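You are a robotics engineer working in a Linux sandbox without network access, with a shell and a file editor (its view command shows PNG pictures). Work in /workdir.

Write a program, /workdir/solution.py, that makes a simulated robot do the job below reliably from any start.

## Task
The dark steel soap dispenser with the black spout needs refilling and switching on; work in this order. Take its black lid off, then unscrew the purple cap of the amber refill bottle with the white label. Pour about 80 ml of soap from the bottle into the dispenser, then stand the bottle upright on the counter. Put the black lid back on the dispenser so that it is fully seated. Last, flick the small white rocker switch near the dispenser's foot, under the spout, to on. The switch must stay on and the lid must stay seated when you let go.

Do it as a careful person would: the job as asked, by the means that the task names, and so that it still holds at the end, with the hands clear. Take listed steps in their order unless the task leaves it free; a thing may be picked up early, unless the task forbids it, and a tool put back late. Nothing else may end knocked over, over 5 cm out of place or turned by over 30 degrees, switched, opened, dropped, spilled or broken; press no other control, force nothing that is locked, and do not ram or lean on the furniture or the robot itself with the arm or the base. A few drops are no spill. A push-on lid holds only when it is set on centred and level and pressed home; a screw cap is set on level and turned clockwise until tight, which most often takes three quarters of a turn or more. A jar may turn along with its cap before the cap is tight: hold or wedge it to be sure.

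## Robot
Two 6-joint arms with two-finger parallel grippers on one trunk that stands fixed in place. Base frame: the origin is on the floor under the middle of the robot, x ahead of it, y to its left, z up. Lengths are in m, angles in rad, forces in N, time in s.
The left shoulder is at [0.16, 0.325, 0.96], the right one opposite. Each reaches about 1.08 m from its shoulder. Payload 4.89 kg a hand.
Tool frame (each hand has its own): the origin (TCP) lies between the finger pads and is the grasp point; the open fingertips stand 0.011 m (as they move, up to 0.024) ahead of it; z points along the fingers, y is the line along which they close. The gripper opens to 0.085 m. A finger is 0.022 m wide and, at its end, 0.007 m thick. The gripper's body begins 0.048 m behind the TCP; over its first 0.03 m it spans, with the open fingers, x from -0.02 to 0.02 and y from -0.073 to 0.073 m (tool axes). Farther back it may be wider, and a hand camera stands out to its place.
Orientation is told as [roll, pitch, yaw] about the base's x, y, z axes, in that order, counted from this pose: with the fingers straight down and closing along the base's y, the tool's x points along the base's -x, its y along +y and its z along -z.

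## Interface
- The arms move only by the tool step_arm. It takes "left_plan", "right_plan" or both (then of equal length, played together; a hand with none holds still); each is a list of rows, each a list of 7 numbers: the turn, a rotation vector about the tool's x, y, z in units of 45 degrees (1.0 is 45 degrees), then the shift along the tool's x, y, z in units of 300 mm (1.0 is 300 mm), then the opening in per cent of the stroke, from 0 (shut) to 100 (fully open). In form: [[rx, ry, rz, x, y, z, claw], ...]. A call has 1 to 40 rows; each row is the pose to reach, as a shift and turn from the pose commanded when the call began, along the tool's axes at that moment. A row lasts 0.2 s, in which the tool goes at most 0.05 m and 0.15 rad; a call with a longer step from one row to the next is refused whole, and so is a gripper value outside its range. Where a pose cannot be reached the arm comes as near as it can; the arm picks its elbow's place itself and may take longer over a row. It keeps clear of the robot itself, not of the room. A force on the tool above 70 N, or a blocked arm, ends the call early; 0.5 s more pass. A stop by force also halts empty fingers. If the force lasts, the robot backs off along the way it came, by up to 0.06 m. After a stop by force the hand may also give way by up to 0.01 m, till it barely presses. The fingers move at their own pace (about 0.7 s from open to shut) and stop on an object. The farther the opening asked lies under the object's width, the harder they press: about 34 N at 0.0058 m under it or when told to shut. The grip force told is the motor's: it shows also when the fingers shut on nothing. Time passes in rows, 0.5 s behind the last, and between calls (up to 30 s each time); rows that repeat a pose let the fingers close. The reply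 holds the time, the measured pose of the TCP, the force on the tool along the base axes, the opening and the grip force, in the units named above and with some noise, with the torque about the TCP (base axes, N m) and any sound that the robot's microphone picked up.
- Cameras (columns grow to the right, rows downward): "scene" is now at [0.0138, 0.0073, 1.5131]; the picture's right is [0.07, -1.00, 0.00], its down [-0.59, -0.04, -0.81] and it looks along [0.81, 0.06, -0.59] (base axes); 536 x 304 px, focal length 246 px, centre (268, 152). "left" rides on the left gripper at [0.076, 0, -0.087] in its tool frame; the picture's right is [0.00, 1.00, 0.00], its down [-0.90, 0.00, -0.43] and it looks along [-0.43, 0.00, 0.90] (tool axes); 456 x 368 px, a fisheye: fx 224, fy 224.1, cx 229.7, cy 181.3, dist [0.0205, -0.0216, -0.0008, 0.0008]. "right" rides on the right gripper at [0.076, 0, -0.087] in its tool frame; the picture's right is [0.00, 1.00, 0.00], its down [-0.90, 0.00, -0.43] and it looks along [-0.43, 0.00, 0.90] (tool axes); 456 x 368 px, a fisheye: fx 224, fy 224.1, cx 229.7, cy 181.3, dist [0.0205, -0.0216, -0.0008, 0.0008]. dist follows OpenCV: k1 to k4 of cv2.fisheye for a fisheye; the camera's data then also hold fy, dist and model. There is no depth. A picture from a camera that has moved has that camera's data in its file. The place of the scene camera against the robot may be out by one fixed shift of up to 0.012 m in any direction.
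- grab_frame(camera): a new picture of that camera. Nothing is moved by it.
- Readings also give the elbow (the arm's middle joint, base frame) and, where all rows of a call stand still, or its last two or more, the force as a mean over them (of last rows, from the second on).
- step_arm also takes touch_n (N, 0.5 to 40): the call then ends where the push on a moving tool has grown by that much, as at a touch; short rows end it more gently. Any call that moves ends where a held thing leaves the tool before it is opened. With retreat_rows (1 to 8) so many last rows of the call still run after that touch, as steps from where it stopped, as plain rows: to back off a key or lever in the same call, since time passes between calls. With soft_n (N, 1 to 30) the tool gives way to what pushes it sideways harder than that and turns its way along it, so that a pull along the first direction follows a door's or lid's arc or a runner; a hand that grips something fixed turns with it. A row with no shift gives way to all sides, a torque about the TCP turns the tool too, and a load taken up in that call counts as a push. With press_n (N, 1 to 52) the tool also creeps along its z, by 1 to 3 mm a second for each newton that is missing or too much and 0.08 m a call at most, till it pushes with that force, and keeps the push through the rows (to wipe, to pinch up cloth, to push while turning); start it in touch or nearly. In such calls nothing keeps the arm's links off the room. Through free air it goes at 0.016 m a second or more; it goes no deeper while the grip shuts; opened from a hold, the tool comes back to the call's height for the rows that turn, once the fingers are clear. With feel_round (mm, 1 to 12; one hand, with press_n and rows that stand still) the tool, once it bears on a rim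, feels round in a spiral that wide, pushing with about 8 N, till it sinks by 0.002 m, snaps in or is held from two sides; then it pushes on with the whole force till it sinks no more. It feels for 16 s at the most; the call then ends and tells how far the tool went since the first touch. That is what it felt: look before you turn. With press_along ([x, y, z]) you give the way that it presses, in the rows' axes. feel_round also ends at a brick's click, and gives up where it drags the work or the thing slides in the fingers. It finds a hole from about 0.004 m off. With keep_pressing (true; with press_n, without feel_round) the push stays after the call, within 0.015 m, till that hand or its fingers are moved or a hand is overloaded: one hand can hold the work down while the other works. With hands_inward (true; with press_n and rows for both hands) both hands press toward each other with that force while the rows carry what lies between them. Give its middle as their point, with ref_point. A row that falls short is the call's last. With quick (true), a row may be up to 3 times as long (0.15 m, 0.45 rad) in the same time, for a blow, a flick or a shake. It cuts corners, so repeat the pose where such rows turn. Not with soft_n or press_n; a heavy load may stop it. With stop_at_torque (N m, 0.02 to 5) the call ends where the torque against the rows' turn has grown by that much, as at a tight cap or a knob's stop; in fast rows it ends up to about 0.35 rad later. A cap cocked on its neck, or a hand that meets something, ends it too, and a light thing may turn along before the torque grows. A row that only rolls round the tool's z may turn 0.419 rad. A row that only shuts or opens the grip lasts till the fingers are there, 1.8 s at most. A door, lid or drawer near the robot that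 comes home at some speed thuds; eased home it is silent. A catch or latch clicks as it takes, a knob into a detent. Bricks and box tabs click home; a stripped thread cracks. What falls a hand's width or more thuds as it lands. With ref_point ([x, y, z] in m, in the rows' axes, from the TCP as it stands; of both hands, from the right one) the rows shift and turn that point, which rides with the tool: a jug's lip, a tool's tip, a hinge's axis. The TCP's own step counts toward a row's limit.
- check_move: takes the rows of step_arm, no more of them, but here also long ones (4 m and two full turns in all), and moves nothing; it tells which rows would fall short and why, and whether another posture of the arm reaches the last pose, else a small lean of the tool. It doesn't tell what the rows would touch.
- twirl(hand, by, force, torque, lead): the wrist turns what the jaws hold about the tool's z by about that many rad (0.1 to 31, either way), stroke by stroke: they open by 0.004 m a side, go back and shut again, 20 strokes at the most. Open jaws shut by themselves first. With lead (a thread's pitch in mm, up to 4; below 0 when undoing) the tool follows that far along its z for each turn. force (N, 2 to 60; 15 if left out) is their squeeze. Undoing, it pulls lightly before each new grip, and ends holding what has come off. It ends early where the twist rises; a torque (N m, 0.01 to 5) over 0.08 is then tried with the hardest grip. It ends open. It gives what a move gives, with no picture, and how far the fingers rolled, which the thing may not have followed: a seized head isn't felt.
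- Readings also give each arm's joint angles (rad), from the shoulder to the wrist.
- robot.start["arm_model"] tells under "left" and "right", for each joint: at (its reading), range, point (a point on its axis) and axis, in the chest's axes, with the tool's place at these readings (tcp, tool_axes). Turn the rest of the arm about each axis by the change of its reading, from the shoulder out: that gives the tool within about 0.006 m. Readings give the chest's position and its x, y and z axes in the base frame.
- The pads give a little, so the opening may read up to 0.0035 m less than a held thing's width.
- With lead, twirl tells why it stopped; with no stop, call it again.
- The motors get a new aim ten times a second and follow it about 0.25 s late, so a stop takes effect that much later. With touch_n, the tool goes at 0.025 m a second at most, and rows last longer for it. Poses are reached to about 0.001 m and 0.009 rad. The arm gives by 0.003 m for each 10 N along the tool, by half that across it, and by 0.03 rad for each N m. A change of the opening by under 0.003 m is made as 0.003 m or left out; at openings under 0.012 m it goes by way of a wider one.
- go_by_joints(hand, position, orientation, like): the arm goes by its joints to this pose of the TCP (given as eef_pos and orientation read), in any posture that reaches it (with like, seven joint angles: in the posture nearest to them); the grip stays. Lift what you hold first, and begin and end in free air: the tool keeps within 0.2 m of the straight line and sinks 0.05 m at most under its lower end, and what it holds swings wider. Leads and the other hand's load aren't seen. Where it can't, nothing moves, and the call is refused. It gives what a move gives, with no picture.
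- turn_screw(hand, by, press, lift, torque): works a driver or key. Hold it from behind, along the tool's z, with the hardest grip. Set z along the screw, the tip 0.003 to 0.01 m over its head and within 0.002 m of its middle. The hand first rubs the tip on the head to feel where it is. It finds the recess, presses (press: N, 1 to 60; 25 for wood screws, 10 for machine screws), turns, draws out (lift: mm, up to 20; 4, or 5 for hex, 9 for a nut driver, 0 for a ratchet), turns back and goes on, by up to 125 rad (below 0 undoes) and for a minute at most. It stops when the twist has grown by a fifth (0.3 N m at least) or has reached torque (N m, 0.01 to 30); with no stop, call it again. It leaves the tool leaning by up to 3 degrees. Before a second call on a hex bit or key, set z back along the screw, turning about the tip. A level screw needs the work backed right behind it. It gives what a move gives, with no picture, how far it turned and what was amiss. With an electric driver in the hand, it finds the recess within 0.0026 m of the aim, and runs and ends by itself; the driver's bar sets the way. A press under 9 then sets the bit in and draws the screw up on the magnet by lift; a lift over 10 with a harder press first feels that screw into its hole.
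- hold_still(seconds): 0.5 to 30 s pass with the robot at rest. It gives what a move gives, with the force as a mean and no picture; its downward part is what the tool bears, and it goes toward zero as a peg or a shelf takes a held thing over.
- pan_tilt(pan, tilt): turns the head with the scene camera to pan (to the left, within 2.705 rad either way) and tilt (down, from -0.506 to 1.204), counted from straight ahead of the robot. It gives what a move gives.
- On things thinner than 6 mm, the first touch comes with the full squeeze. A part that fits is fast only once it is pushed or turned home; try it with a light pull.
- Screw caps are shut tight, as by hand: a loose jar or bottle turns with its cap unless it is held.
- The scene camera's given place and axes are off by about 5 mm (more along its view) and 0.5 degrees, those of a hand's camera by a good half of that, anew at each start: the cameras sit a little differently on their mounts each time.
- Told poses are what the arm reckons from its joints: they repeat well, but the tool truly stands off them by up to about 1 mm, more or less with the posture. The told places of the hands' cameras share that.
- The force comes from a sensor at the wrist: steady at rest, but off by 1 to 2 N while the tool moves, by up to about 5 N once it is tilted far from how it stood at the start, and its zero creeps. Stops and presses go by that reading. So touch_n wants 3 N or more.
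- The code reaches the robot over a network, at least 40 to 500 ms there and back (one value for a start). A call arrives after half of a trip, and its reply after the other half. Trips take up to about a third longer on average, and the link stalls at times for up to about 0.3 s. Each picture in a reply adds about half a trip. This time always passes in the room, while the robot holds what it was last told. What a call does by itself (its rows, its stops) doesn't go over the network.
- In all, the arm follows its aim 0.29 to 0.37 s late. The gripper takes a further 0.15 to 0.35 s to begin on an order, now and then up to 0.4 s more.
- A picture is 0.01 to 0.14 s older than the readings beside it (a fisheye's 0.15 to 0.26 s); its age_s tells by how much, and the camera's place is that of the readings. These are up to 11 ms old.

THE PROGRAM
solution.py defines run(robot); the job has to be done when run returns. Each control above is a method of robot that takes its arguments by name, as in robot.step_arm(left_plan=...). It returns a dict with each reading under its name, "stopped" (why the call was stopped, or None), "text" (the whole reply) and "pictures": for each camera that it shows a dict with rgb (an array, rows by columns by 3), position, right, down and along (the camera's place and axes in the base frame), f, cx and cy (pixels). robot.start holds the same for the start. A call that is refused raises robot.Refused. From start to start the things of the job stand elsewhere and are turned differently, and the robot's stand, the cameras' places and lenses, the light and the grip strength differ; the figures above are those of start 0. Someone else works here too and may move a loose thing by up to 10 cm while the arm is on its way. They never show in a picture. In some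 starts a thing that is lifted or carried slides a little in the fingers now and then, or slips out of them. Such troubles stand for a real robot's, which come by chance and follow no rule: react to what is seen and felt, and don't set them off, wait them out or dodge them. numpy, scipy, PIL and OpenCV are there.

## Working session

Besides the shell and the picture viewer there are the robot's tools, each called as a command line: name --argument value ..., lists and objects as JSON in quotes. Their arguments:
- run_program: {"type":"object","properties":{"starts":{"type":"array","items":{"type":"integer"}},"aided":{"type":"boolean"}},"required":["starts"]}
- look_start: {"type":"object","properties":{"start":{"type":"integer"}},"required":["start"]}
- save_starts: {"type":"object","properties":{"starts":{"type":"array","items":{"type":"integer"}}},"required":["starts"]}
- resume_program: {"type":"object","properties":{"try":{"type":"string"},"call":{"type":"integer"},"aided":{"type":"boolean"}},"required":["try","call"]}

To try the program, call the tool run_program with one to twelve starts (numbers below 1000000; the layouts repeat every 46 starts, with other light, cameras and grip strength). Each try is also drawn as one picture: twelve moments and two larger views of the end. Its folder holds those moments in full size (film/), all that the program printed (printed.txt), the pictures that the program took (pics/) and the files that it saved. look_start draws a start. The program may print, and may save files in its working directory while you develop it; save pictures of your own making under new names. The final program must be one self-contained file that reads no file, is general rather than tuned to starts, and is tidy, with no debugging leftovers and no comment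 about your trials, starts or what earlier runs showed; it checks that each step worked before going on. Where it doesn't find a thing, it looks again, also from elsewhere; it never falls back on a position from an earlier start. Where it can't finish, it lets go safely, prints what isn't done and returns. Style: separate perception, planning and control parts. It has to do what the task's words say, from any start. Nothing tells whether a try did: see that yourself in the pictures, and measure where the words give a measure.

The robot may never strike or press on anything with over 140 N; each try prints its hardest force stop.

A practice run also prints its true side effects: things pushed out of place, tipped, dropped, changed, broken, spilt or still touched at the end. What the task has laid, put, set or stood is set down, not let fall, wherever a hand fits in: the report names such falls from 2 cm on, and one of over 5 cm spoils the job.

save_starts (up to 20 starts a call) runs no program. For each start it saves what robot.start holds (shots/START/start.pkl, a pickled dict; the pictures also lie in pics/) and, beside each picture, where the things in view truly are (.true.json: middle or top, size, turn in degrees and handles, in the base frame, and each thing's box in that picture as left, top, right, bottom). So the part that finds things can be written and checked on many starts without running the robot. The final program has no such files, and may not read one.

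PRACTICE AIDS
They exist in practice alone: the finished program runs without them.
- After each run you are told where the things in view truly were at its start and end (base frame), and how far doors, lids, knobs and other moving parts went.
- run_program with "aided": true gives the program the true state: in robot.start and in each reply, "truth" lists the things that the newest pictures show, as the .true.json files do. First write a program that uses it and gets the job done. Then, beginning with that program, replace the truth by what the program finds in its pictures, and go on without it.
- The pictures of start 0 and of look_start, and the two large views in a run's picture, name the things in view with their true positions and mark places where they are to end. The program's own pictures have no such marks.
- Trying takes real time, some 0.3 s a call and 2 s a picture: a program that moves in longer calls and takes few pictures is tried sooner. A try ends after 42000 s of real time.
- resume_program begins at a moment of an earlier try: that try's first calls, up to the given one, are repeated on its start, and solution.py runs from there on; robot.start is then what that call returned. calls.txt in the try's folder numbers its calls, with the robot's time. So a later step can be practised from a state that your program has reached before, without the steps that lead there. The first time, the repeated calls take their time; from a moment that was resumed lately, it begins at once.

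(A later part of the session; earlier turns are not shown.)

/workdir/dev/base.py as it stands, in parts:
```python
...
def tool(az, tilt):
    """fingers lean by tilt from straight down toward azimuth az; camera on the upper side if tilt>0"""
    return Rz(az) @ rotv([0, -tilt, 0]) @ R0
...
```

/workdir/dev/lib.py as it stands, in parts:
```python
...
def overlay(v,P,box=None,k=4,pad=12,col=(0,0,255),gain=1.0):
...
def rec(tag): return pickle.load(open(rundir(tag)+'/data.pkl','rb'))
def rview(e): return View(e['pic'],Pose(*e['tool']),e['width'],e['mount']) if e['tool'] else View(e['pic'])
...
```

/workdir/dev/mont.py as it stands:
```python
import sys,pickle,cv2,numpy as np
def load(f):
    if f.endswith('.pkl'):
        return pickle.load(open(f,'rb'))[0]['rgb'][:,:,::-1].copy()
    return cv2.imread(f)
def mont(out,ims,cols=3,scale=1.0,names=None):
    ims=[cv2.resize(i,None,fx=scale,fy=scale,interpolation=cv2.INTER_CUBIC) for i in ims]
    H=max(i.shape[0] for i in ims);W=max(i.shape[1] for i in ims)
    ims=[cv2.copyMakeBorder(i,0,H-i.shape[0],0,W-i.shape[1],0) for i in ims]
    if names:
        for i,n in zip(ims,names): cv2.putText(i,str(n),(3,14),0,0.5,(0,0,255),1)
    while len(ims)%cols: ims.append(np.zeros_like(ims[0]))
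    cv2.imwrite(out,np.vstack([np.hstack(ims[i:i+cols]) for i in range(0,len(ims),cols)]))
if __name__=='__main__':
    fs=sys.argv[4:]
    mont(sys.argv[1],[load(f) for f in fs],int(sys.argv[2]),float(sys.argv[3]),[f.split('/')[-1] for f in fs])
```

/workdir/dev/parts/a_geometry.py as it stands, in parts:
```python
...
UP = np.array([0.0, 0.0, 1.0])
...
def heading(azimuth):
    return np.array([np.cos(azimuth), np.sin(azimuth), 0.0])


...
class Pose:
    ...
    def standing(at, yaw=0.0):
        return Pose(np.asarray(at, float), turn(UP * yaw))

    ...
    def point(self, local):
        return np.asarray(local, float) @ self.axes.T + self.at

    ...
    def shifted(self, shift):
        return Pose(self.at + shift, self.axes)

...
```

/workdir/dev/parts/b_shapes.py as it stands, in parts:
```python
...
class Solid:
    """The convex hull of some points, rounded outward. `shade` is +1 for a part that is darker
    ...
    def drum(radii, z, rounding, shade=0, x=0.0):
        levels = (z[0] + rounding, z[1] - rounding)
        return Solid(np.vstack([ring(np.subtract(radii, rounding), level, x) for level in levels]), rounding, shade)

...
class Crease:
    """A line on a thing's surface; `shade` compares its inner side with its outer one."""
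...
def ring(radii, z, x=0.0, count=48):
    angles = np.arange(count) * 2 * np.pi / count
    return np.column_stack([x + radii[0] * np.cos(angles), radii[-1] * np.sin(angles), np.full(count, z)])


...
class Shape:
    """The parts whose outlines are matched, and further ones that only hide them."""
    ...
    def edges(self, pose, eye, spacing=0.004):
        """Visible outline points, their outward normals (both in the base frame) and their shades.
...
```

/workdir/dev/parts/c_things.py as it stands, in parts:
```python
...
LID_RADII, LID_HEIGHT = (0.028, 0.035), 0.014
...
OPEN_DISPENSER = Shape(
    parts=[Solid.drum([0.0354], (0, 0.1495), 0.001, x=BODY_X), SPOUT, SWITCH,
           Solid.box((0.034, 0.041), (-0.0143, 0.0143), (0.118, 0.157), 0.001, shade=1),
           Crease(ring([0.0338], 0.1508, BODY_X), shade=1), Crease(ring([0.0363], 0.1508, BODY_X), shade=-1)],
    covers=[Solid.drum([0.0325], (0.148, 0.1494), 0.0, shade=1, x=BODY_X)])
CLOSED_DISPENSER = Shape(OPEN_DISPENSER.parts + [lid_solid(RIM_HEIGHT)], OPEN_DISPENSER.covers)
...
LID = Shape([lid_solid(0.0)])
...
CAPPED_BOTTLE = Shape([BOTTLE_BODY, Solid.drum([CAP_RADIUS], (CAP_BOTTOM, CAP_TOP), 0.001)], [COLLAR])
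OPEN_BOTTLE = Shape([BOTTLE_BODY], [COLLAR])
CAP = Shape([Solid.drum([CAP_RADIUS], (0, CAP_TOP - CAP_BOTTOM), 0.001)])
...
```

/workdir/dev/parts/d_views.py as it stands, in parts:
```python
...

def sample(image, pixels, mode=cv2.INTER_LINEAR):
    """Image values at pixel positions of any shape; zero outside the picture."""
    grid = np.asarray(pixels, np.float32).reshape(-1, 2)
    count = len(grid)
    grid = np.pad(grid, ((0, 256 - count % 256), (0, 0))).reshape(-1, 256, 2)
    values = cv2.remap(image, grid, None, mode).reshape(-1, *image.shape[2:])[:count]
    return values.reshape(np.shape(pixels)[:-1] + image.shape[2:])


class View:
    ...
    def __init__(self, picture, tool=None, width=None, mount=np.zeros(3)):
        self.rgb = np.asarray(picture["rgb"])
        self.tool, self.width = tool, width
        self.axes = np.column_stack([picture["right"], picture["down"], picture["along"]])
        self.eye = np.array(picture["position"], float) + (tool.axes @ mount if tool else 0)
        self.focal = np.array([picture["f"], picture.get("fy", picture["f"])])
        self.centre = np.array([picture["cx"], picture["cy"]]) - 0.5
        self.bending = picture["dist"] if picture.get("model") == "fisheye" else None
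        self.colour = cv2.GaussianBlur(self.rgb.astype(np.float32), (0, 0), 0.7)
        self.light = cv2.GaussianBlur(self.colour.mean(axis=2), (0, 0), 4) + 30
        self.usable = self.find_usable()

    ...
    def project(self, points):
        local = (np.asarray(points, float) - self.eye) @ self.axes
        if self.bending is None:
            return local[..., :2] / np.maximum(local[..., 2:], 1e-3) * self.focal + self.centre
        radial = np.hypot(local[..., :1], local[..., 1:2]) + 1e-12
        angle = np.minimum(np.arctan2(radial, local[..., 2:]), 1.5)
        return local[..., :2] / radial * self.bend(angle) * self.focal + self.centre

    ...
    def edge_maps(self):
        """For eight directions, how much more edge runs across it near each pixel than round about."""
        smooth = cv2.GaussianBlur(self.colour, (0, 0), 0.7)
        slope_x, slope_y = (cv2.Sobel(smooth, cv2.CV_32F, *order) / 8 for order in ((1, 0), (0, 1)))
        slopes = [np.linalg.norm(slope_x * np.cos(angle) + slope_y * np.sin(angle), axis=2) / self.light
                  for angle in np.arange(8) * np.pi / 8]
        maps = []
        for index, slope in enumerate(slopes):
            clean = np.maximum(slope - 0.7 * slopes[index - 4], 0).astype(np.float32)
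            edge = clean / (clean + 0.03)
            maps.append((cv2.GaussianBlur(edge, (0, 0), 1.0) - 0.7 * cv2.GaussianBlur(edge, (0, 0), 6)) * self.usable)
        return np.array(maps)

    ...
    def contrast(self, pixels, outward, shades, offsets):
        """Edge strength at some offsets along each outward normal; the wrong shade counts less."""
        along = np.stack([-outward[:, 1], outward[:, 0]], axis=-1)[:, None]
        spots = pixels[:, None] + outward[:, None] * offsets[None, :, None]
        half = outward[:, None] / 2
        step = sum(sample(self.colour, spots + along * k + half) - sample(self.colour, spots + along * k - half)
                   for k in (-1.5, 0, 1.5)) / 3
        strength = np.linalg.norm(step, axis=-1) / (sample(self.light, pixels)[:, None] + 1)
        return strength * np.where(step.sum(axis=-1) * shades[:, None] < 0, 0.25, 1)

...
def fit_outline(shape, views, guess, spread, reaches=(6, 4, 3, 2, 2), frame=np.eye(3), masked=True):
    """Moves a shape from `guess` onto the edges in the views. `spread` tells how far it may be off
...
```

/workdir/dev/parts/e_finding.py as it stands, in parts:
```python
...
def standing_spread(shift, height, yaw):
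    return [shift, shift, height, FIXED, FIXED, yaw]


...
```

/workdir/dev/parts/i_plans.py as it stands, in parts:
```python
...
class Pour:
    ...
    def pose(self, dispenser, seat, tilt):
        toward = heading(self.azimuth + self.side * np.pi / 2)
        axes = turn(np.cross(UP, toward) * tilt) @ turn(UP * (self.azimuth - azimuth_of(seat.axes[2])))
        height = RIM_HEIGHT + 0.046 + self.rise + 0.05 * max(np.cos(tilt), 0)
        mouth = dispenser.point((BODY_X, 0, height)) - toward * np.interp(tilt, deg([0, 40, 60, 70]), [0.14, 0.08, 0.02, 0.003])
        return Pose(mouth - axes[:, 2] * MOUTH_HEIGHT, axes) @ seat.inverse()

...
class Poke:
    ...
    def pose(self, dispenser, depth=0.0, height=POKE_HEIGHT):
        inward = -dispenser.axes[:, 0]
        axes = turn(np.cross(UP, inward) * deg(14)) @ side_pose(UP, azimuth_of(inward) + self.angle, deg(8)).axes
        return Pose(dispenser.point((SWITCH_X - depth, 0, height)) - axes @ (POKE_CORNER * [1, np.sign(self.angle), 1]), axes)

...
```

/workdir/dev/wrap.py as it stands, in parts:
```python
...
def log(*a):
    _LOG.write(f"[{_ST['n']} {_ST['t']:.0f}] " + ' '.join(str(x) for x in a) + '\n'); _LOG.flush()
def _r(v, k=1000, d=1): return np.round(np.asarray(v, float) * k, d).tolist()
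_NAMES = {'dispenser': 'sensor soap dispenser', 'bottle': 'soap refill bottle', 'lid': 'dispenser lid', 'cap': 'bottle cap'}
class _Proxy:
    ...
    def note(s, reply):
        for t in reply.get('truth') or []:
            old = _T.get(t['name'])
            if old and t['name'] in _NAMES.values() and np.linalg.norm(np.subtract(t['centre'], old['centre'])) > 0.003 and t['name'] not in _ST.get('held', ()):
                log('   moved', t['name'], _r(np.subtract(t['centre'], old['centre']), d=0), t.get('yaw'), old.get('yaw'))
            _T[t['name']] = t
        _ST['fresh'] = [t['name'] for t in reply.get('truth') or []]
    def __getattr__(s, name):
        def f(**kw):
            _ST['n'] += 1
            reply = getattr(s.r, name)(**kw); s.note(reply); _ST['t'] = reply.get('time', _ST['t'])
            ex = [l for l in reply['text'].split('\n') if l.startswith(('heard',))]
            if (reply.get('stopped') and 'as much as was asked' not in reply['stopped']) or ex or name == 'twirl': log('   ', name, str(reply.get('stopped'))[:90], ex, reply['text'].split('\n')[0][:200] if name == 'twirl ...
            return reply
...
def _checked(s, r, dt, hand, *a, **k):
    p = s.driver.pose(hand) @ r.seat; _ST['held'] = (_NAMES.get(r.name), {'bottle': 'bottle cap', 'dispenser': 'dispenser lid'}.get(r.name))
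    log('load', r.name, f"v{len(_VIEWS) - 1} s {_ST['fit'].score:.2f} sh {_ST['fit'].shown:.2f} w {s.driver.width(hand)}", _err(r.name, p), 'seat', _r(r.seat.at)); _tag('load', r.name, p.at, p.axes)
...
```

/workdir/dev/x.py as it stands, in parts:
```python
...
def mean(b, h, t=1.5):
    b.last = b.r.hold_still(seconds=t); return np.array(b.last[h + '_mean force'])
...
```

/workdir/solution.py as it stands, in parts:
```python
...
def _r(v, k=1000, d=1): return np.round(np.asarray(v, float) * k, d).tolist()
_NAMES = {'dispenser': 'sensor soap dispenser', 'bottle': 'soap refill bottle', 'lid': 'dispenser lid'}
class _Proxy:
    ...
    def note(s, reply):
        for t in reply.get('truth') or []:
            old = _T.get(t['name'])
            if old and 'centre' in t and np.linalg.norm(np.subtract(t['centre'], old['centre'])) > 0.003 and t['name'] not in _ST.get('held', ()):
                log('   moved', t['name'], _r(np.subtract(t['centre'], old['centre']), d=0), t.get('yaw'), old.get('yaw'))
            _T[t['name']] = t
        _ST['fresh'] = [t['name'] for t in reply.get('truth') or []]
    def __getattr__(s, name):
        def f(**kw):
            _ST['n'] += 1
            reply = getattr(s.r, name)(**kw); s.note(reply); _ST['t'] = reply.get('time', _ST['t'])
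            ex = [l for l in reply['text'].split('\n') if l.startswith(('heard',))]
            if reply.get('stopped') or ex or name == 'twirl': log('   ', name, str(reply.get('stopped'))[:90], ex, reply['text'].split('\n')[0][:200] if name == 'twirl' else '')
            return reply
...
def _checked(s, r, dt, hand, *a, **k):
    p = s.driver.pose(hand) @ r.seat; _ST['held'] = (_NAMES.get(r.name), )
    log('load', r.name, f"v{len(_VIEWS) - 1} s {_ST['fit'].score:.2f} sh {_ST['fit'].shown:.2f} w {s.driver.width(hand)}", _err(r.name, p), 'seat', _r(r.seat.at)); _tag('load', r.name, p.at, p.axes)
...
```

```bash
cd /workdir; cut -c1-190 $(ls -d runs/* | tail -1)/log.txt
```

```text
[0 0] == look_round
[12 22] survey [('bottle', 'err [-1.7, -2.3, 3.2] yaw  lean 0.0'), ('dispenser', 'err [-0.1, -3.4, 1.7] yaw 0.3 lean 0.0')] 4.7s
[12 22] == take_lid_off
[14 32] track dispenser right v5 s 0.75 sh 1.00 err [-0.1, -0.4, 1.2] yaw 0.5 lean 0.0 
[16 35] track dispenser right v6 s 0.69 sh 1.00 err [-0.4, -0.1, 1.2] yaw 0.7 lean 0.0 
[18 39] track dispenser right v7 s 0.66 sh 1.00 err [-0.3, -0.0, 1.2] yaw 0.7 lean 0.0 
[19 39]    moved heated roller [0.0, -65.0, 0.0] 180.0 180.0
[20 42]    moved heated roller [0.0, 65.0, 0.0] 180.0 180.0
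[20 42]    moved heated roller [0.0, -65.0, 0.0] 180.0 180.0
[20 42] track dispenser right v8 s 0.61 sh 0.92 err [-0.3, 0.2, 1.1] yaw 0.7 lean 0.0 
[21 42]    moved heated roller [0.0, 65.0, 0.0] 180.0 180.0
[21 42]    moved heated roller [0.0, -65.0, 0.0] 180.0 180.0
[22 44]    moved heated roller [0.0, 65.0, 0.0] 180.0 180.0
[22 44]    moved heated roller [0.0, -65.0, 0.0] 180.0 180.0
[22 47] close right dispenser 0.0715 z [0.99, 0.06, -0.14] x [0.14, 0.0, 0.99] F [-3.0, -0.8, -1.4]
[23 47]    moved heated roller [0.0, 65.0, 0.0] 180.0 180.0
[23 47]    moved heated roller [0.0, -65.0, 0.0] 180.0 180.0
[24 50]    moved heated roller [0.0, 65.0, 0.0] 180.0 180.0
[24 50]    moved heated roller [0.0, -65.0, 0.0] 180.0 180.0
[24 50] track dispenser left v9 s 0.59 sh 0.91 err [-0.4, 0.3, 1.0] yaw 0.0 lean 0.0 
[25 50]    moved heated roller [0.0, 65.0, 0.0] 180.0 180.0
[25 50]    moved heated roller [0.0, -65.0, 0.0] 180.0 180.0
[26 53]    moved heated roller [0.0, 65.0, 0.0] 180.0 180.0
[26 53]    moved heated roller [0.0, -65.0, 0.0] 180.0 180.0
[26 53] track dispenser left v10 s 0.62 sh 0.88 err [-0.3, 0.4, 1.0] yaw -0.2 lean 0.0 
[27 53]    moved heated roller [0.0, 65.0, 0.0] 180.0 180.0
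[27 53]    moved heated roller [0.0, -65.0, 0.0] 180.0 180.0
[28 56]    moved heated roller [0.0, 65.0, 0.0] 180.0 180.0
[28 56]    moved heated roller [0.0, -65.0, 0.0] 180.0 180.0
[28 56] track dispenser left v11 s 0.66 sh 0.94 err [-0.1, 0.0, -0.1] yaw -0.1 lean 0.0 
[29 56]    moved heated roller [0.0, 65.0, 0.0] 180.0 180.0
[29 56]    moved heated roller [0.0, -65.0, 0.0] 180.0 180.0
[30 58]    moved heated roller [0.0, 65.0, 0.0] 180.0 180.0
[30 58]    moved heated roller [0.0, -65.0, 0.0] 180.0 180.0
[30 60] close left lid 0.0689 z [-0.0, -0.0, -1.0] x [-0.64, 0.77, -0.0] F [1.3, -0.1, 0.8]
[31 60]    moved dispenser lid [0.0, 0.0, 35.0] 40.0 40.0
[31 60]    moved heated roller [0.0, 65.0, 0.0] 180.0 180.0
[31 60]    moved heated roller [0.0, -65.0, 0.0] 180.0 180.0
[31 67]     step_arm None ['heard: pop'] 
[32 67]    moved heated roller [0.0, 65.0, 0.0] 180.0 180.0
[32 67]    moved heated roller [0.0, -65.0, 0.0] 180.0 180.0
[32 67] load lid v12 s 0.61 sh 0.83 w 0.0689 err [-0.6, -0.1, -0.7] yaw 0.5 lean 2.0 seat [0.7, -0.0, 20.0]
[33 67]    moved heated roller [0.0, 65.0, 0.0] 180.0 180.0
[33 67]    moved heated roller [0.0, -65.0, 0.0] 180.0 180.0
[33 67] load lid v13 s 0.62 sh 0.84 w 0.0689 err [-0.4, -0.3, -1.0] yaw 0.7 lean 2.9 seat [0.4, 0.0, 20.3]
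[34 67]    moved heated roller [0.0, 65.0, 0.0] 180.0 180.0
[35 72] load lid v14 s 0.56 sh 0.91 w 0.0689 err [4.7, -6.2, -6.8] yaw 0.3 lean 8.8 seat [-7.4, -0.1, 25.4]
[37 74] load lid v15 s 0.36 sh 0.95 w 0.0689 err [6.0, -6.8, -5.3] yaw 0.3 lean 0.1 seat [-7.4, -0.1, 25.4]
[38 79]     step_arm stopped in row 14 (left hand): the force on the tool changed by as much as was asked; the  [] 
[38 79] set down left [0.767, 0.219, 0.877] -49.0 F [0.6, -0.6, 0.1] 0.1s
[40 81]    moved heated roller [0.0, -65.0, 0.0] 180.0 180.0
[41 84]    moved heated roller [0.0, 65.0, 0.0] 180.0 180.0
[41 84]    moved heated roller [0.0, -65.0, 0.0] 180.0 180.0
[41 84] track lid left v16 s 0.84 sh 1.00 err [-1.6, 0.2, 1.0] yaw -0.1 lean 0.0 
[42 84]    moved heated roller [0.0, 65.0, 0.0] 180.0 180.0
[42 84]    moved heated roller [0.0, -65.0, 0.0] 180.0 180.0
[44 92] == unscrew_cap
[46 96] track bottle right v17 s 0.76 sh 1.00 err [0.8, -0.9, 1.4] yaw  lean 0.0 
[48 98] track bottle right v18 s 0.71 sh 1.00 err [1.1, -0.6, 0.7] yaw  lean 0.0 
[49 98]    moved baby soother [50.0, -30.0, 0.0] 180.0 180.0
[50 102]    moved baby soother [-50.0, 30.0, 0.0] 180.0 180.0
[50 102]    moved baby soother [50.0, -30.0, 0.0] 180.0 180.0
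[50 102] track bottle right v19 s 0.72 sh 1.00 err [1.4, -0.3, 0.5] yaw  lean 0.0 
[51 102]    moved baby soother [-50.0, 30.0, 0.0] 180.0 180.0
[51 102]    moved baby soother [50.0, -30.0, 0.0] 180.0 180.0
[52 106]    moved baby soother [-50.0, 30.0, 0.0] 180.0 180.0
[52 106]    moved baby soother [50.0, -30.0, 0.0] 180.0 180.0
[52 106] track bottle right v20 s 0.73 sh 0.89 err [1.3, -0.0, 0.3] yaw  lean 0.0 
[53 106]    moved baby soother [-50.0, 30.0, 0.0] 180.0 180.0
[53 106]    moved baby soother [50.0, -30.0, 0.0] 180.0 180.0
[54 108]    moved baby soother [-50.0, 30.0, 0.0] 180.0 180.0
[54 108]    moved baby soother [50.0, -30.0, 0.0] 180.0 180.0
[54 110] close right bottle 0.0616 z [0.99, 0.14, -0.09] x [0.09, 0.01, 1.0] F [-3.6, 0.0, -1.2]
[55 110]    moved soap refill bottle [0.0, 0.0, 8.0] 113.0 113.0
[55 110]    moved bottle cap [0.0, 0.0, 7.0] 113.0 113.0
[55 110]    moved baby soother [-50.0, 30.0, 0.0] 180.0 180.0
[55 110]    moved baby soother [50.0, -30.0, 0.0] 180.0 180.0
[56 112]    moved baby soother [-50.0, 30.0, 0.0] 180.0 180.0
[56 112]    moved baby soother [50.0, -30.0, 0.0] 180.0 180.0
[56 112] load bottle v21 s 0.57 sh 0.49 w 0.0616 err [2.7, 0.5, 0.1] yaw  lean 0.0 seat [-99.2, 0.3, 10.5]
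[57 112]    moved bottle cap [-21.0, 299.0, 1.0] 135.0 113.0
[58 118] load bottle v22 s 0.52 sh 0.43 w 0.0616 err [2.1, 1.4, 0.4] yaw  lean 0.1 seat [-99.2, 0.8, 10.3]
[59 118]    moved bottle cap [0.0, 0.0, -9.0] 135.0 135.0
[59 121]     step_arm stopped in row 11 (right hand): the force on the tool changed by as much as was asked; the [] 
[59 121] set down right [0.726, -0.025, 0.877] 23.0 F [-3.3, 1.8, -0.6] 0.1s
[61 125] track bottle left v23 s 0.58 sh 0.76 err [-1.3, 0.4, 1.9] yaw  lean 0.0 
[63 128] track bottle left v24 s 0.57 sh 0.77 err [-1.5, 1.6, 1.2] yaw  lean 0.0 
[65 130] track bottle left v25 s 0.56 sh 0.77 err [-0.8, 1.1, 0.3] yaw  lean 0.0 
[67 132]    moved bottle cap [1.0, 1.0, 8.0] 115.0 135.0
[67 157]     twirl it has come off its thread and is still held [] time: 157.4
[68 159] close left cap 0.0337 z [-0.0, -0.01, -1.0] x [0.59, -0.81, 0.0] F [1.1, -0.2, 0.1]
[69 159]    moved bottle cap [-1.0, 0.0, 30.0] 115.0 115.0
[70 162] load cap v26 s 0.63 sh 0.68 w 0.0337 err [0.5, -0.6, 0.4] yaw  lean 0.1 seat [0.3, 0.0, 21.5]
[71 162] load cap v27 s 0.67 sh 0.68 w 0.0337 err [0.3, -0.6, 0.3] yaw  lean 0.4 seat [0.2, 0.2, 21.6]
[72 162]    moved bottle cap [-1.0, 180.0, -214.0] 70.0 115.0
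[73 168] load cap v28 s 0.73 sh 0.71 w 0.0337 err [-0.6, 0.3, 0.2] yaw  lean 0.2 seat [-0.1, 0.3, 22.2]
[74 168]    moved bottle cap [0.0, 0.0, -9.0] 70.0 70.0
[74 172]     step_arm stopped in row 10 (left hand): the force on the tool changed by as much as was asked; the  [] 
[74 172] set down left [0.723, 0.154, 0.877] -45.0 F [0.4, -0.1, 1.0] 0.1s
[76 177] == pour_soap
[78 183] track bottle left v29 s 0.57 sh 0.77 err [-0.7, -0.4, -1.0] yaw  lean 0.0 
[80 186] track dispenser left v30 s 0.46 sh 0.95 err [-0.5, -0.3, -0.3] yaw 0.6 lean 0.0 
[81 186]    moved soap refill bottle [0.0, 0.0, 8.0] 135.0 135.0
[82 188] load bottle v31 s 0.68 sh 0.38 w 0.0616 err [2.2, 1.3, 0.1] yaw  lean 0.5 seat [-99.8, 0.5, 10.0]
[83 188]    moved heated roller [0.0, 65.0, 0.0] 180.0 180.0
[84 191]    moved heated roller [0.0, -65.0, 0.0] 180.0 180.0
[84 191]    moved heated roller [0.0, 65.0, 0.0] 180.0 180.0
[84 191] load bottle v32 s 0.60 sh 0.40 w 0.0616 err [4.0, -0.4, -0.2] yaw  lean 0.5 seat [-99.4, -0.2, 10.0]
[85 191]    moved heated roller [0.0, -65.0, 0.0] 180.0 180.0
[85 191]    moved heated roller [0.0, 65.0, 0.0] 180.0 180.0
[85 191] track dispenser left v33 s 0.48 sh 0.96 err [-1.4, -0.7, -2.5] yaw 1.4 lean 0.0 
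[86 191]    moved heated roller [0.0, -65.0, 0.0] 180.0 180.0
[87 198]    moved heated roller [0.0, 65.0, 0.0] 180.0 180.0
[87 198]    moved heated roller [0.0, -65.0, 0.0] 180.0 180.0
[87 198]    moved heated roller [0.0, -65.0, 0.0] 180.0 180.0
[87 198] load bottle v34 s 0.67 sh 0.38 w 0.0616 err [2.1, -1.4, -1.3] yaw  lean 70.0 seat [-101.0, -0.6, 9.3]
[88 198]    moved heated roller [0.0, 130.0, 0.0] 180.0 180.0
[88 198]    moved heated roller [0.0, -65.0, 0.0] 180.0 180.0
[88 198]    moved heated roller [0.0, -65.0, 0.0] 180.0 180.0
[88 198] track dispenser left v35 s 0.64 sh 0.99 err [-1.1, -1.2, -3.3] yaw 0.3 lean 0.0 
[89 198]    moved heated roller [0.0, 130.0, 0.0] 180.0 180.0
[89 198]    moved heated roller [0.0, -65.0, 0.0] 180.0 180.0
[90 202]    moved heated roller [0.0, 65.0, 0.0] 180.0 180.0
[90 202]    moved heated roller [0.0, -65.0, 0.0] 180.0 180.0
[91 211]    moved heated roller [0.0, 65.0, 0.0] 180.0 180.0
[91 211]    moved heated roller [0.0, -65.0, 0.0] 180.0 180.0
[91 211] load bottle v36 s 0.61 sh 0.38 w 0.0616 err [-0.2, -2.3, -0.5] yaw  lean 107.9 seat [-101.5, -0.9, 8.7]
[92 211]    moved heated roller [0.0, 65.0, 0.0] 180.0 180.0
[92 211]    moved heated roller [0.0, -65.0, 0.0] 180.0 180.0
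[92 211] track dispenser left v37 s 0.65 sh 0.97 err [-0.9, -1.3, -3.6] yaw 0.3 lean 0.0 
[93 211]    moved heated roller [0.0, 65.0, 0.0] 180.0 180.0
[93 211]    moved heated roller [0.0, -65.0, 0.0] 180.0 180.0
[94 215]    moved heated roller [0.0, 65.0, 0.0] 180.0 180.0
[94 215]    moved heated roller [0.0, -65.0, 0.0] 180.0 180.0
[95 218]    moved heated roller [0.0, 65.0, 0.0] 180.0 180.0
[95 218]    moved heated roller [0.0, -65.0, 0.0] 180.0 180.0
[95 218]    moved heated roller [0.0, -65.0, 0.0] 180.0 180.0
[95 218] load bottle v38 s 0.72 sh 0.40 w 0.0616 err [1.3, -1.0, -1.3] yaw  lean 80.1 seat [-101.3, -1.1, 9.2]
[96 218]    moved heated roller [0.0, 130.0, 0.0] 180.0 180.0
[96 218]    moved heated roller [0.0, -65.0, 0.0] 180.0 180.0
[96 218]    moved heated roller [0.0, -65.0, 0.0] 180.0 180.0
[96 218] track dispenser left v39 s 0.66 sh 0.95 err [-0.9, -1.4, -3.6] yaw 0.3 lean 0.0 
[97 218]    moved heated roller [0.0, 65.0, 0.0] 180.0 180.0
[97 218]    moved heated roller [0.0, 65.0, 0.0] 180.0 180.0
[97 218]    moved heated roller [0.0, -130.0, 0.0] 180.0 180.0
[97 225] == stand_bottle
[98 225]    moved heated roller [0.0, 65.0, 0.0] 180.0 180.0
[98 225]    moved heated roller [0.0, 65.0, 0.0] 180.0 180.0
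[98 225] load bottle v40 s 0.66 sh 0.38 w 0.0616 err [1.7, 0.6, -0.9] yaw  lean 0.4 seat [-100.8, -0.3, 9.3]
[99 225]    moved baby soother [-50.0, 30.0, 0.0] 180.0 180.0
[99 225]    moved heated roller [0.0, -130.0, 0.0] 180.0 180.0
[100 230]    moved baby soother [50.0, -30.0, 0.0] 180.0 180.0
[100 230] load bottle v41 s 0.52 sh 0.38 w 0.0616 err [1.5, 0.9, -1.0] yaw  lean 0.4 seat [-100.1, 0.1, 9.3]
[101 230]    moved baby soother [-50.0, 30.0, 0.0] 180.0 180.0
[101 230]    moved baby soother [50.0, -30.0, 0.0] 180.0 180.0
[101 234]     step_arm stopped in row 13 (right hand): the force on the tool changed by as much as was asked; the [] 
[101 234] set down right [0.903, -0.307, 0.877] -0.0 F [-3.0, 0.5, -0.6] 0.1s
[102 234]    moved baby soother [-50.0, 30.0, 0.0] 180.0 180.0
[102 234]    moved baby soother [50.0, -30.0, 0.0] 180.0 180.0
[103 236]    moved baby soother [-50.0, 30.0, 0.0] 180.0 180.0
[103 236]    moved baby soother [50.0, -30.0, 0.0] 180.0 180.0
[104 238]    moved baby soother [-50.0, 30.0, 0.0] 180.0 180.0
[104 238]    moved baby soother [50.0, -30.0, 0.0] 180.0 180.0
[105 240]    moved baby soother [-50.0, 30.0, 0.0] 180.0 180.0
[105 240] track bottle right v42 s 0.69 sh 1.00 err [2.0, -0.5, -0.2] yaw  lean 0.0 
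[106 240]    moved baby soother [50.0, -30.0, 0.0] 180.0 180.0
[107 243]    moved baby soother [-50.0, 30.0, 0.0] 180.0 180.0
[107 243]    moved baby soother [50.0, -30.0, 0.0] 180.0 180.0
[107 243] track bottle right v43 s 0.68 sh 1.00 err [2.1, -0.3, -0.3] yaw  lean 0.0 
[108 243]    moved baby soother [-50.0, 30.0, 0.0] 180.0 180.0
[109 246] track bottle right v44 s 0.69 sh 1.00 err [2.0, -0.4, -0.4] yaw  lean 0.0 
[110 250] == seat_lid
[114 257] track lid left v47 s 0.40 sh 1.00 err [36.8, -157.4, 1.1] yaw 110.4 lean 0.0 
[115 260] SETBACK there is no room to reach the lid
[115 260] Traceback (most recent call last):
    try: _run(_Proxy(robot))
    step()
    try: return step()
    hands.grasp(LEFT, "lid", plan_lid_pick)
    self.approach(hand, name, plan)
    planned_for, grasp = self.scene.places[name], require(plan(self.scene.world), f"there is no room to reach the {name}")
    raise Setback(trouble)
<run_path>.Setback: there is no room to reach the lid
```

```bash
cd /workdir/dev; python3 - <<'E'
p='wrap.py'; s=open(p).read()
s=s.replace("""            if old and 'centre' in t and np""","""            if old and t['name'] in _NAMES.values() and np""")
s=s.replace("""'lid': 'dispenser lid'}""","""'lid': 'dispenser lid', 'cap': 'bottle cap'}""")
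s=s.replace("""_ST['held'] = (_NAMES.get(r.name), )""","""_ST['held'] = (_NAMES.get(r.name), {'bottle': 'bottle cap', 'dispenser': 'dispenser lid'}.get(r.name))""")
s=s.replace("""if reply.get('stopped') or ex or name == 'twirl': log(""","""if (reply.get('stopped') and 'as much as was asked' not in reply['stopped']) or ex or name == 'twirl': log(""")
open(p,'w').write(s)
E
cat >> lib.py <<'E'
def show(R,idx,size=(456,368),cols=4,out='/workdir/v/m.png',gain=1.4,draw=True):
    ims=[]
    for i in idx:
        e=R['views'][i]; v=rview(e); im=(255*(v.rgb[...,::-1]/255.)**(1/gain)).astype(np.uint8); im=cv2.resize(im,None,fx=2,fy=2,interpolation=cv2.INTER_CUBIC)
        for kind,name,at,axes in e.get('tags',[]) if draw else []:
            P,_,_={'lid':LID,'cap':CAP,'bottle':OPEN_BOTTLE,'dispenser':OPEN_DISPENSER}[name].edges(Pose(at,axes),v.eye,.006)
            for u in v.project(P): cv2.circle(im,tuple(np.round(u*2+.5).astype(int).tolist()),2,(0,0,255),-1)
        im=cv2.resize(im,size,interpolation=cv2.INTER_AREA); cv2.putText(im,str(i),(4,16),0,.6,(0,255,0),2); ims.append(im)
    while len(ims)%cols: ims.append(ims[0]*0)
    cv2.imwrite(out,np.vstack([np.hstack(ims[k:k+cols]) for k in range(0,len(ims),cols)]))
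E
cat > /tmp/t.py <<'E'
exec(open('/workdir/dev/lib.py').read())
R=rec('019'); show(R,[12,14,15,16,45,46,47,29])
E
python3 /tmp/t.py
```

```text
(no output)
```

View /workdir/v/m.png

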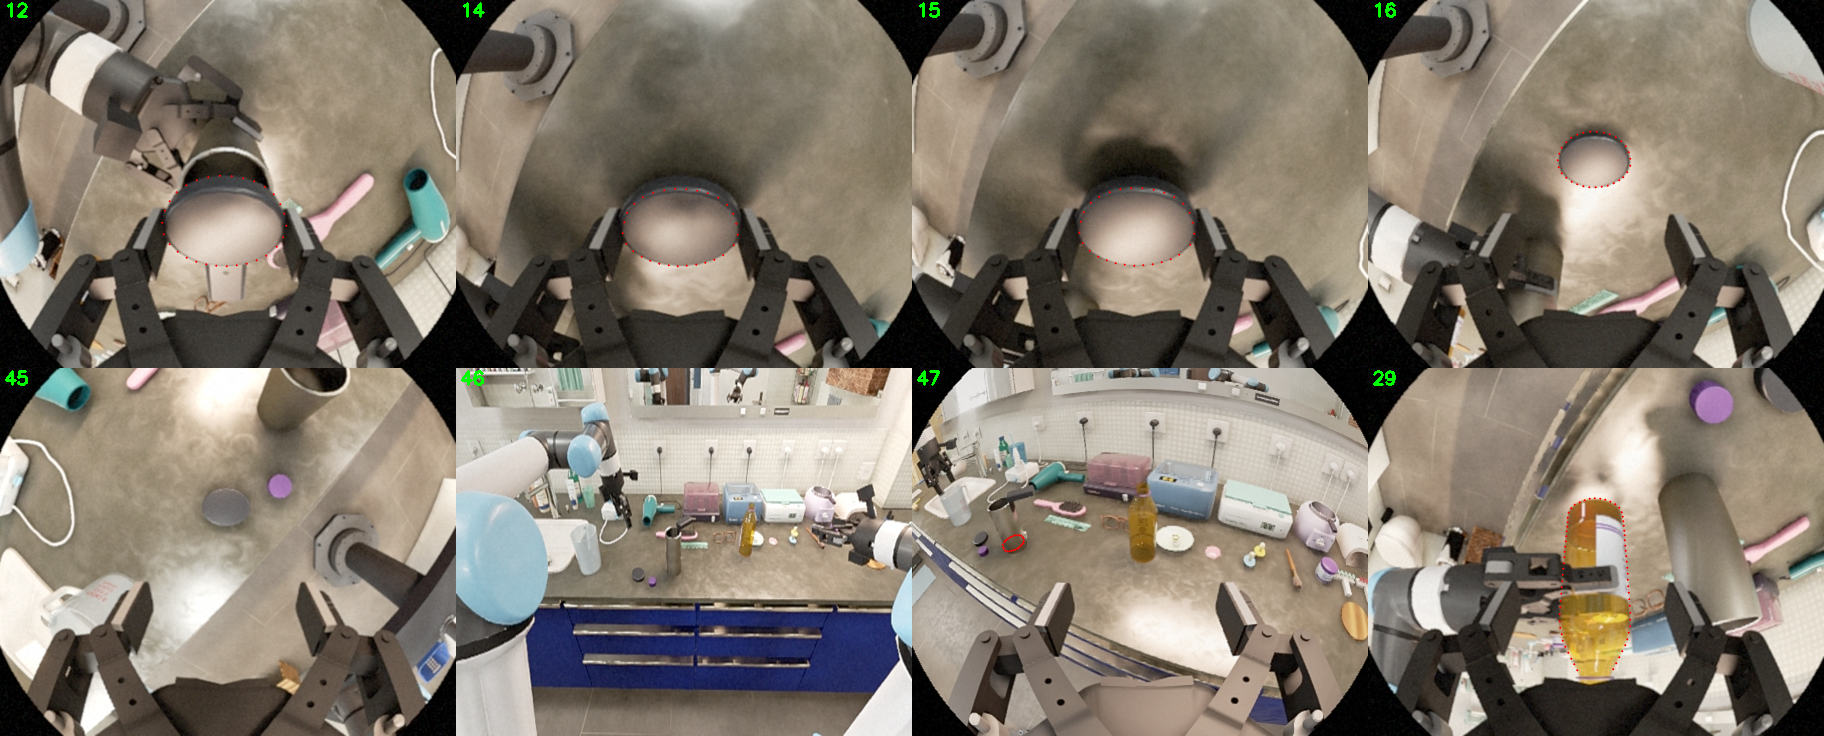

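```bash
cd /workdir/dev; cat >> lib.py <<'E'
_NM = {'dispenser': 'sensor soap dispenser', 'bottle': 'soap refill bottle', 'lid': 'dispenser lid', 'cap': 'bottle cap'}
def true(e,name):
    t=e['truth'].get(_NM[name]); c=np.array(t['centre'],float)
    if name=='dispenser':
        yaw=np.radians(t['yaw']-90); c=c-0.0375*heading(yaw); c[2]-=0.086; return Pose.standing(c,yaw)
    return Pose.standing(c-UP*{'bottle':0.099,'lid':0.007,'cap':0.008}[name],np.radians(t.get('yaw',0)-90))
E
cat > /tmp/t.py <<'E'
exec(open('/workdir/dev/lib.py').read())
R=rec('019'); ims=[];ims2=[]
for i in (12,14,16,45):
    e=R['views'][i]; v=rview(e); p=true(e,'lid')
    P=np.vstack([LID.edges(p,v.eye,.006)[0],p.point(ring(np.subtract(LID_RADII,.0015),.014,count=24))])
    im=overlay(v,P,k=6,gain=1.5); ims.append(cv2.resize(im,(470,400)))
    uv=v.project(P); lo=np.maximum(uv.min(0)-12,0).astype(int); hi=(uv.max(0)+12).astype(int)
    c=v.colour[lo[1]:hi[1],lo[0]:hi[0]]; m=c.mean(2,keepdims=True); ims2.append(cv2.resize(np.clip((m+3*(c-m))*1.5,0,255).astype(np.uint8)[...,::-1],(470,400),interpolation=cv2.INTER_CUBIC))
cv2.imwrite('/workdir/v/m.png',np.vstack([np.hstack(ims),np.hstack(ims2)]))
E
python3 /tmp/t.py
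```

```text
(no output)
```

View /workdir/v/m.png

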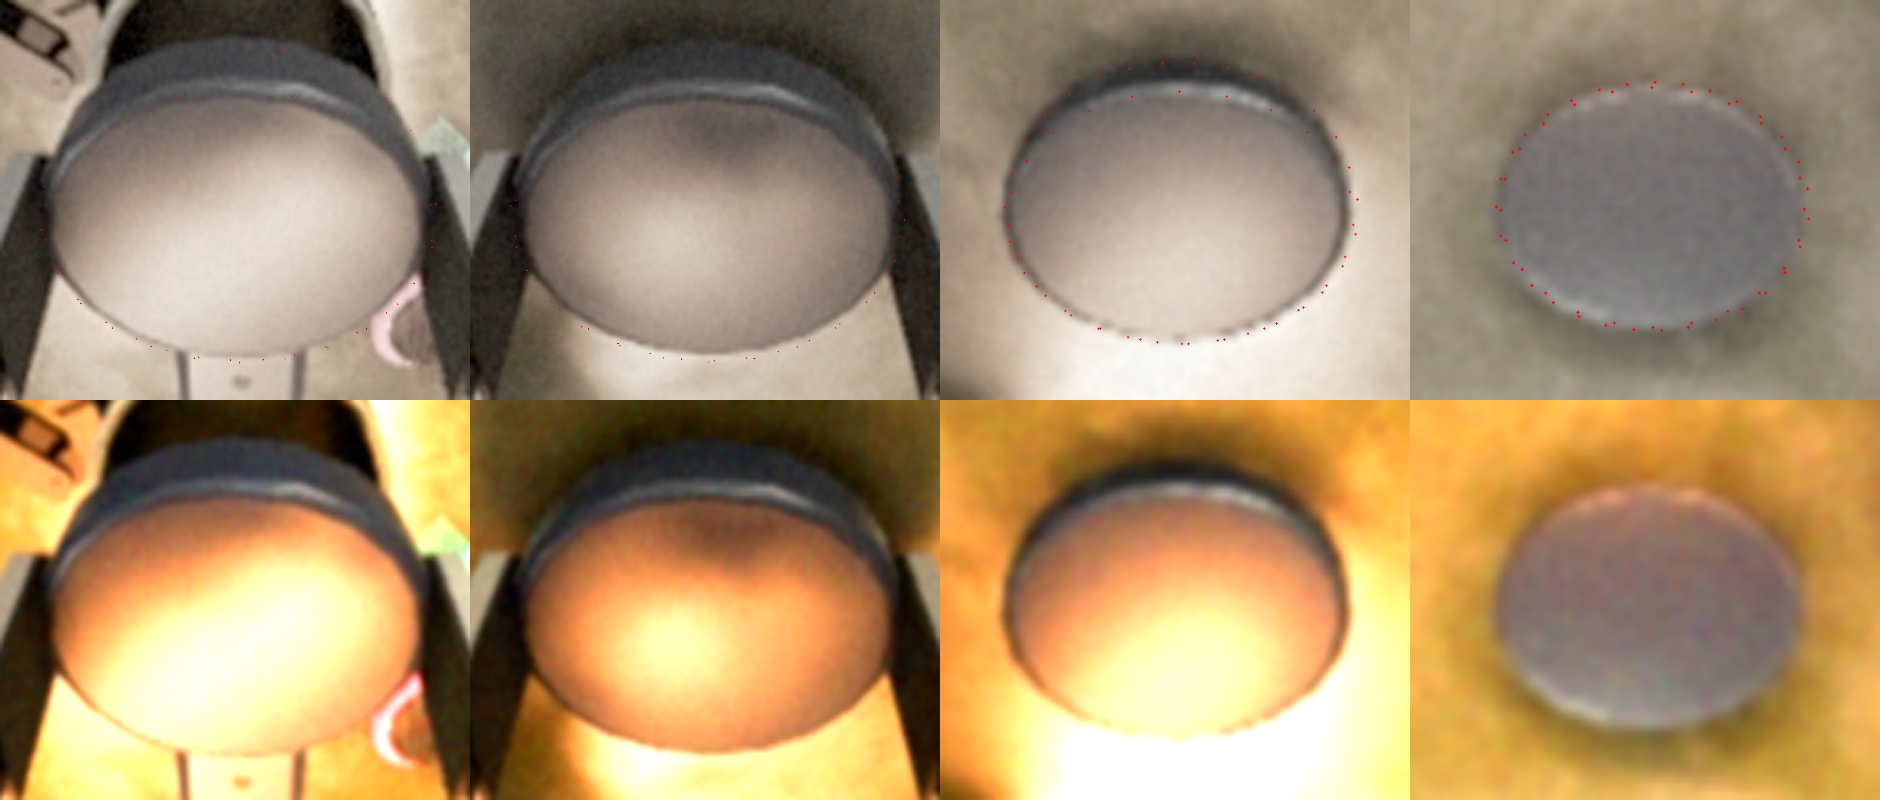

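```bash
cd /workdir/dev; python3 - <<'E'
p='parts/d_views.py'; s=open(p).read()
s=s.replace('''        self.light = cv2''','''        grey = self.colour.mean(axis=2, keepdims=True)
        self.vivid = grey + VIVID * (self.colour - grey)
        self.light = cv2''')
s=s.replace("smooth = cv2.GaussianBlur(self.colour, (0, 0), 0.7)","smooth = cv2.GaussianBlur(self.vivid, (0, 0), 0.7)")
s=s.replace("step = sum(sample(self.colour, spots + along * k + half) - sample(self.colour, spots + along * k - half)","step = sum(sample(self.vivid, spots + along * k + half) - sample(self.vivid, spots + along * k - half)")
s=s.replace('''def sample(image''','''VIVID = 2.5  # how much more a change of hue counts as an edge than one of brightness


def sample(image''')
open(p,'w').write(s)
E
cat > /tmp/t.py <<'E'
exec(open('/workdir/dev/lib.py').read())
R=rec('019'); rng=np.random.default_rng(0)
def solid(rounding,shade): return Solid.drum(np.subtract(LID_RADII,0.0003),(0.0002,LID_HEIGHT-0.0004),rounding,shade=shade)
for VIVID in (1,2.5,4):
  for nm,sh in (('old',LID),('s0',Shape([solid(.003,0)])),('cr',Shape([solid(.003,0),Crease(ring(np.subtract(LID_RADII,.003),.0138),shade=-1)])),('cr1',Shape([solid(.003,1),Crease(ring(np.subtract(LID_RADII,.003),.0138),shade=-1)]))):
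    out=[]
    for i in (12,14,15,16,45):
        e=R['views'][i]; v=rview(e); p=true(e,'lid')
        m=fit_outline(sh,[v],p.shifted(np.array([.002,.001,0])),standing_spread(.004,.001,.05),(9,6,4,3,2,2))
        out.append(f'{m.score:.2f} {((m.pose.at-p.at)@v.tool.axes*1000).round(1)}')
    print(VIVID,nm,*out)
for VIVID in (1,2.5,4):
    res={}
    for i,e in enumerate(R['views']):
        for kind,name,at,axes in e.get('tags',[]):
            if kind=='track' and name!='lid':
                v=rview(e); p=true(e,name); sh={'bottle':CAPPED_BOTTLE if i<26 else OPEN_BOTTLE,'dispenser':CLOSED_DISPENSER if i<12 else OPEN_DISPENSER}[name]
                m=fit_outline(sh,[v],p.shifted(np.array([.002,.001,0])),standing_spread(.004,.001,.05),(9,6,4,3,2,2))
                f=max(fit_outline(sh,[v],p.shifted(.05*heading(a)),standing_spread(.006,.001,.1),(9,6,4,3,2,2)).score for a in range(6))
                res.setdefault(name,[]).append((m.score,np.linalg.norm((m.pose.at-p.at)[:2])*1000,f))
    print(VIVID,{k:(np.mean(v,0).round(2),np.min(v,0)[0].round(2),np.max(v,0)[2].round(2)) for k,v in res.items()})
E
python3 /tmp/t.py | sed 's/np.float64//g; s/array//g'
```

```text
1 old 0.53 [ 1.  -0.2 -0.2] 0.54 [ 1.7 -0.4 -0.1] 0.29 [-4.9 -2.5  0.8] 0.85 [ 0.6 -1.  -0. ] 0.34 [-4.1 -1.4 -0.7]
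1 s0 0.58 [ 1.6 -0.3 -0.6] 0.82 [ 0.8 -0.   0. ] 0.40 [-4.7  1.3  1.7] 0.78 [ 0.4 -0.9 -0.2] 0.66 [-0.1 -1.3  0.1]
1 cr 0.46 [ 0.9 -1.2  0.1] 0.49 [-0.1  0.6  0.6] 0.45 [-1.3  0.9 -0.2] 0.56 [ 0.9 -1.  -0. ] 0.43 [-0.2 -1.1  0. ]
1 cr1 0.45 [-0.1 -0.5  0.3] 0.50 [-1.9  0.1  1.6] 0.36 [-1.2  0.8 -0.3] 0.56 [ 1. -1.  0.] 0.28 [-2.  -1.2 -0.4]
2.5 old 0.54 [ 1.1 -0.2 -0.2] 0.57 [ 1.7 -0.4 -0.1] 0.30 [-4.9 -2.5  0.8] 0.86 [ 0.6 -1.  -0. ] 0.41 [-4.1 -1.5 -0.7]
2.5 s0 0.58 [ 1.6 -0.3 -0.5] 0.84 [ 0.8 -0.   0. ] 0.40 [-4.8  1.1  1.6] 0.80 [ 0.4 -0.9 -0.2] 0.74 [-0.2 -1.   0. ]
2.5 cr 0.46 [ 0.7 -1.   0.2] 0.49 [-0.3  0.7  0.7] 0.44 [-1.1  1.  -0.3] 0.58 [ 0.9 -1.  -0. ] 0.49 [-0.2 -1.   0. ]
2.5 cr1 0.47 [-0.2 -0.4  0.3] 0.52 [-1.9  0.1  1.7] 0.36 [-1.1  0.9 -0.3] 0.57 [ 0.9 -1.  -0. ] 0.34 [-2.  -1.2 -0.4]
4 old 0.57 [ 1.1 -0.1 -0.3] 0.61 [ 1.7 -0.3 -0.2] 0.33 [-3.9 -1.7  0.6] 0.88 [ 0.6 -1.   0. ] 0.49 [-4.  -1.7 -0.7]
4 s0 0.60 [ 1.6 -0.3 -0.6] 0.85 [ 0.8 -0.  -0. ] 0.45 [-4.3  2.1  1.4] 0.82 [ 0.4 -0.9 -0.2] 0.81 [-0.2 -1.   0. ]
4 cr 0.49 [ 0.1 -0.7  0.4] 0.50 [-0.6  0.7  0.8] 0.45 [-0.7  1.  -0.6] 0.59 [ 0.7 -1.1 -0.1] 0.53 [-0.3 -1.   0. ]
4 cr1 0.49 [-0.2 -0.4  0.3] 0.53 [-1.8  0.   1.6] 0.38 [-1.2  0.9 -0.3] 0.60 [ 0.7 -1.1 -0.1] 0.41 [-2.2 -1.2 -0.4]
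1 {'dispenser': (([0.64, 1.18, 0.22]), (0.59), (0.36)), 'bottle': (([0.66, 1.45, 0.31]), (0.49), (0.45))}
2.5 {'dispenser': (([0.65, 1.17, 0.24]), (0.6), (0.4)), 'bottle': (([0.69, 1.47, 0.33]), (0.51), (0.48))}
4 {'dispenser': (([0.66, 1.16, 0.26]), (0.61), (0.42)), 'bottle': (([0.71, 1.4 , 0.35]), (0.53), (0.48))}
```

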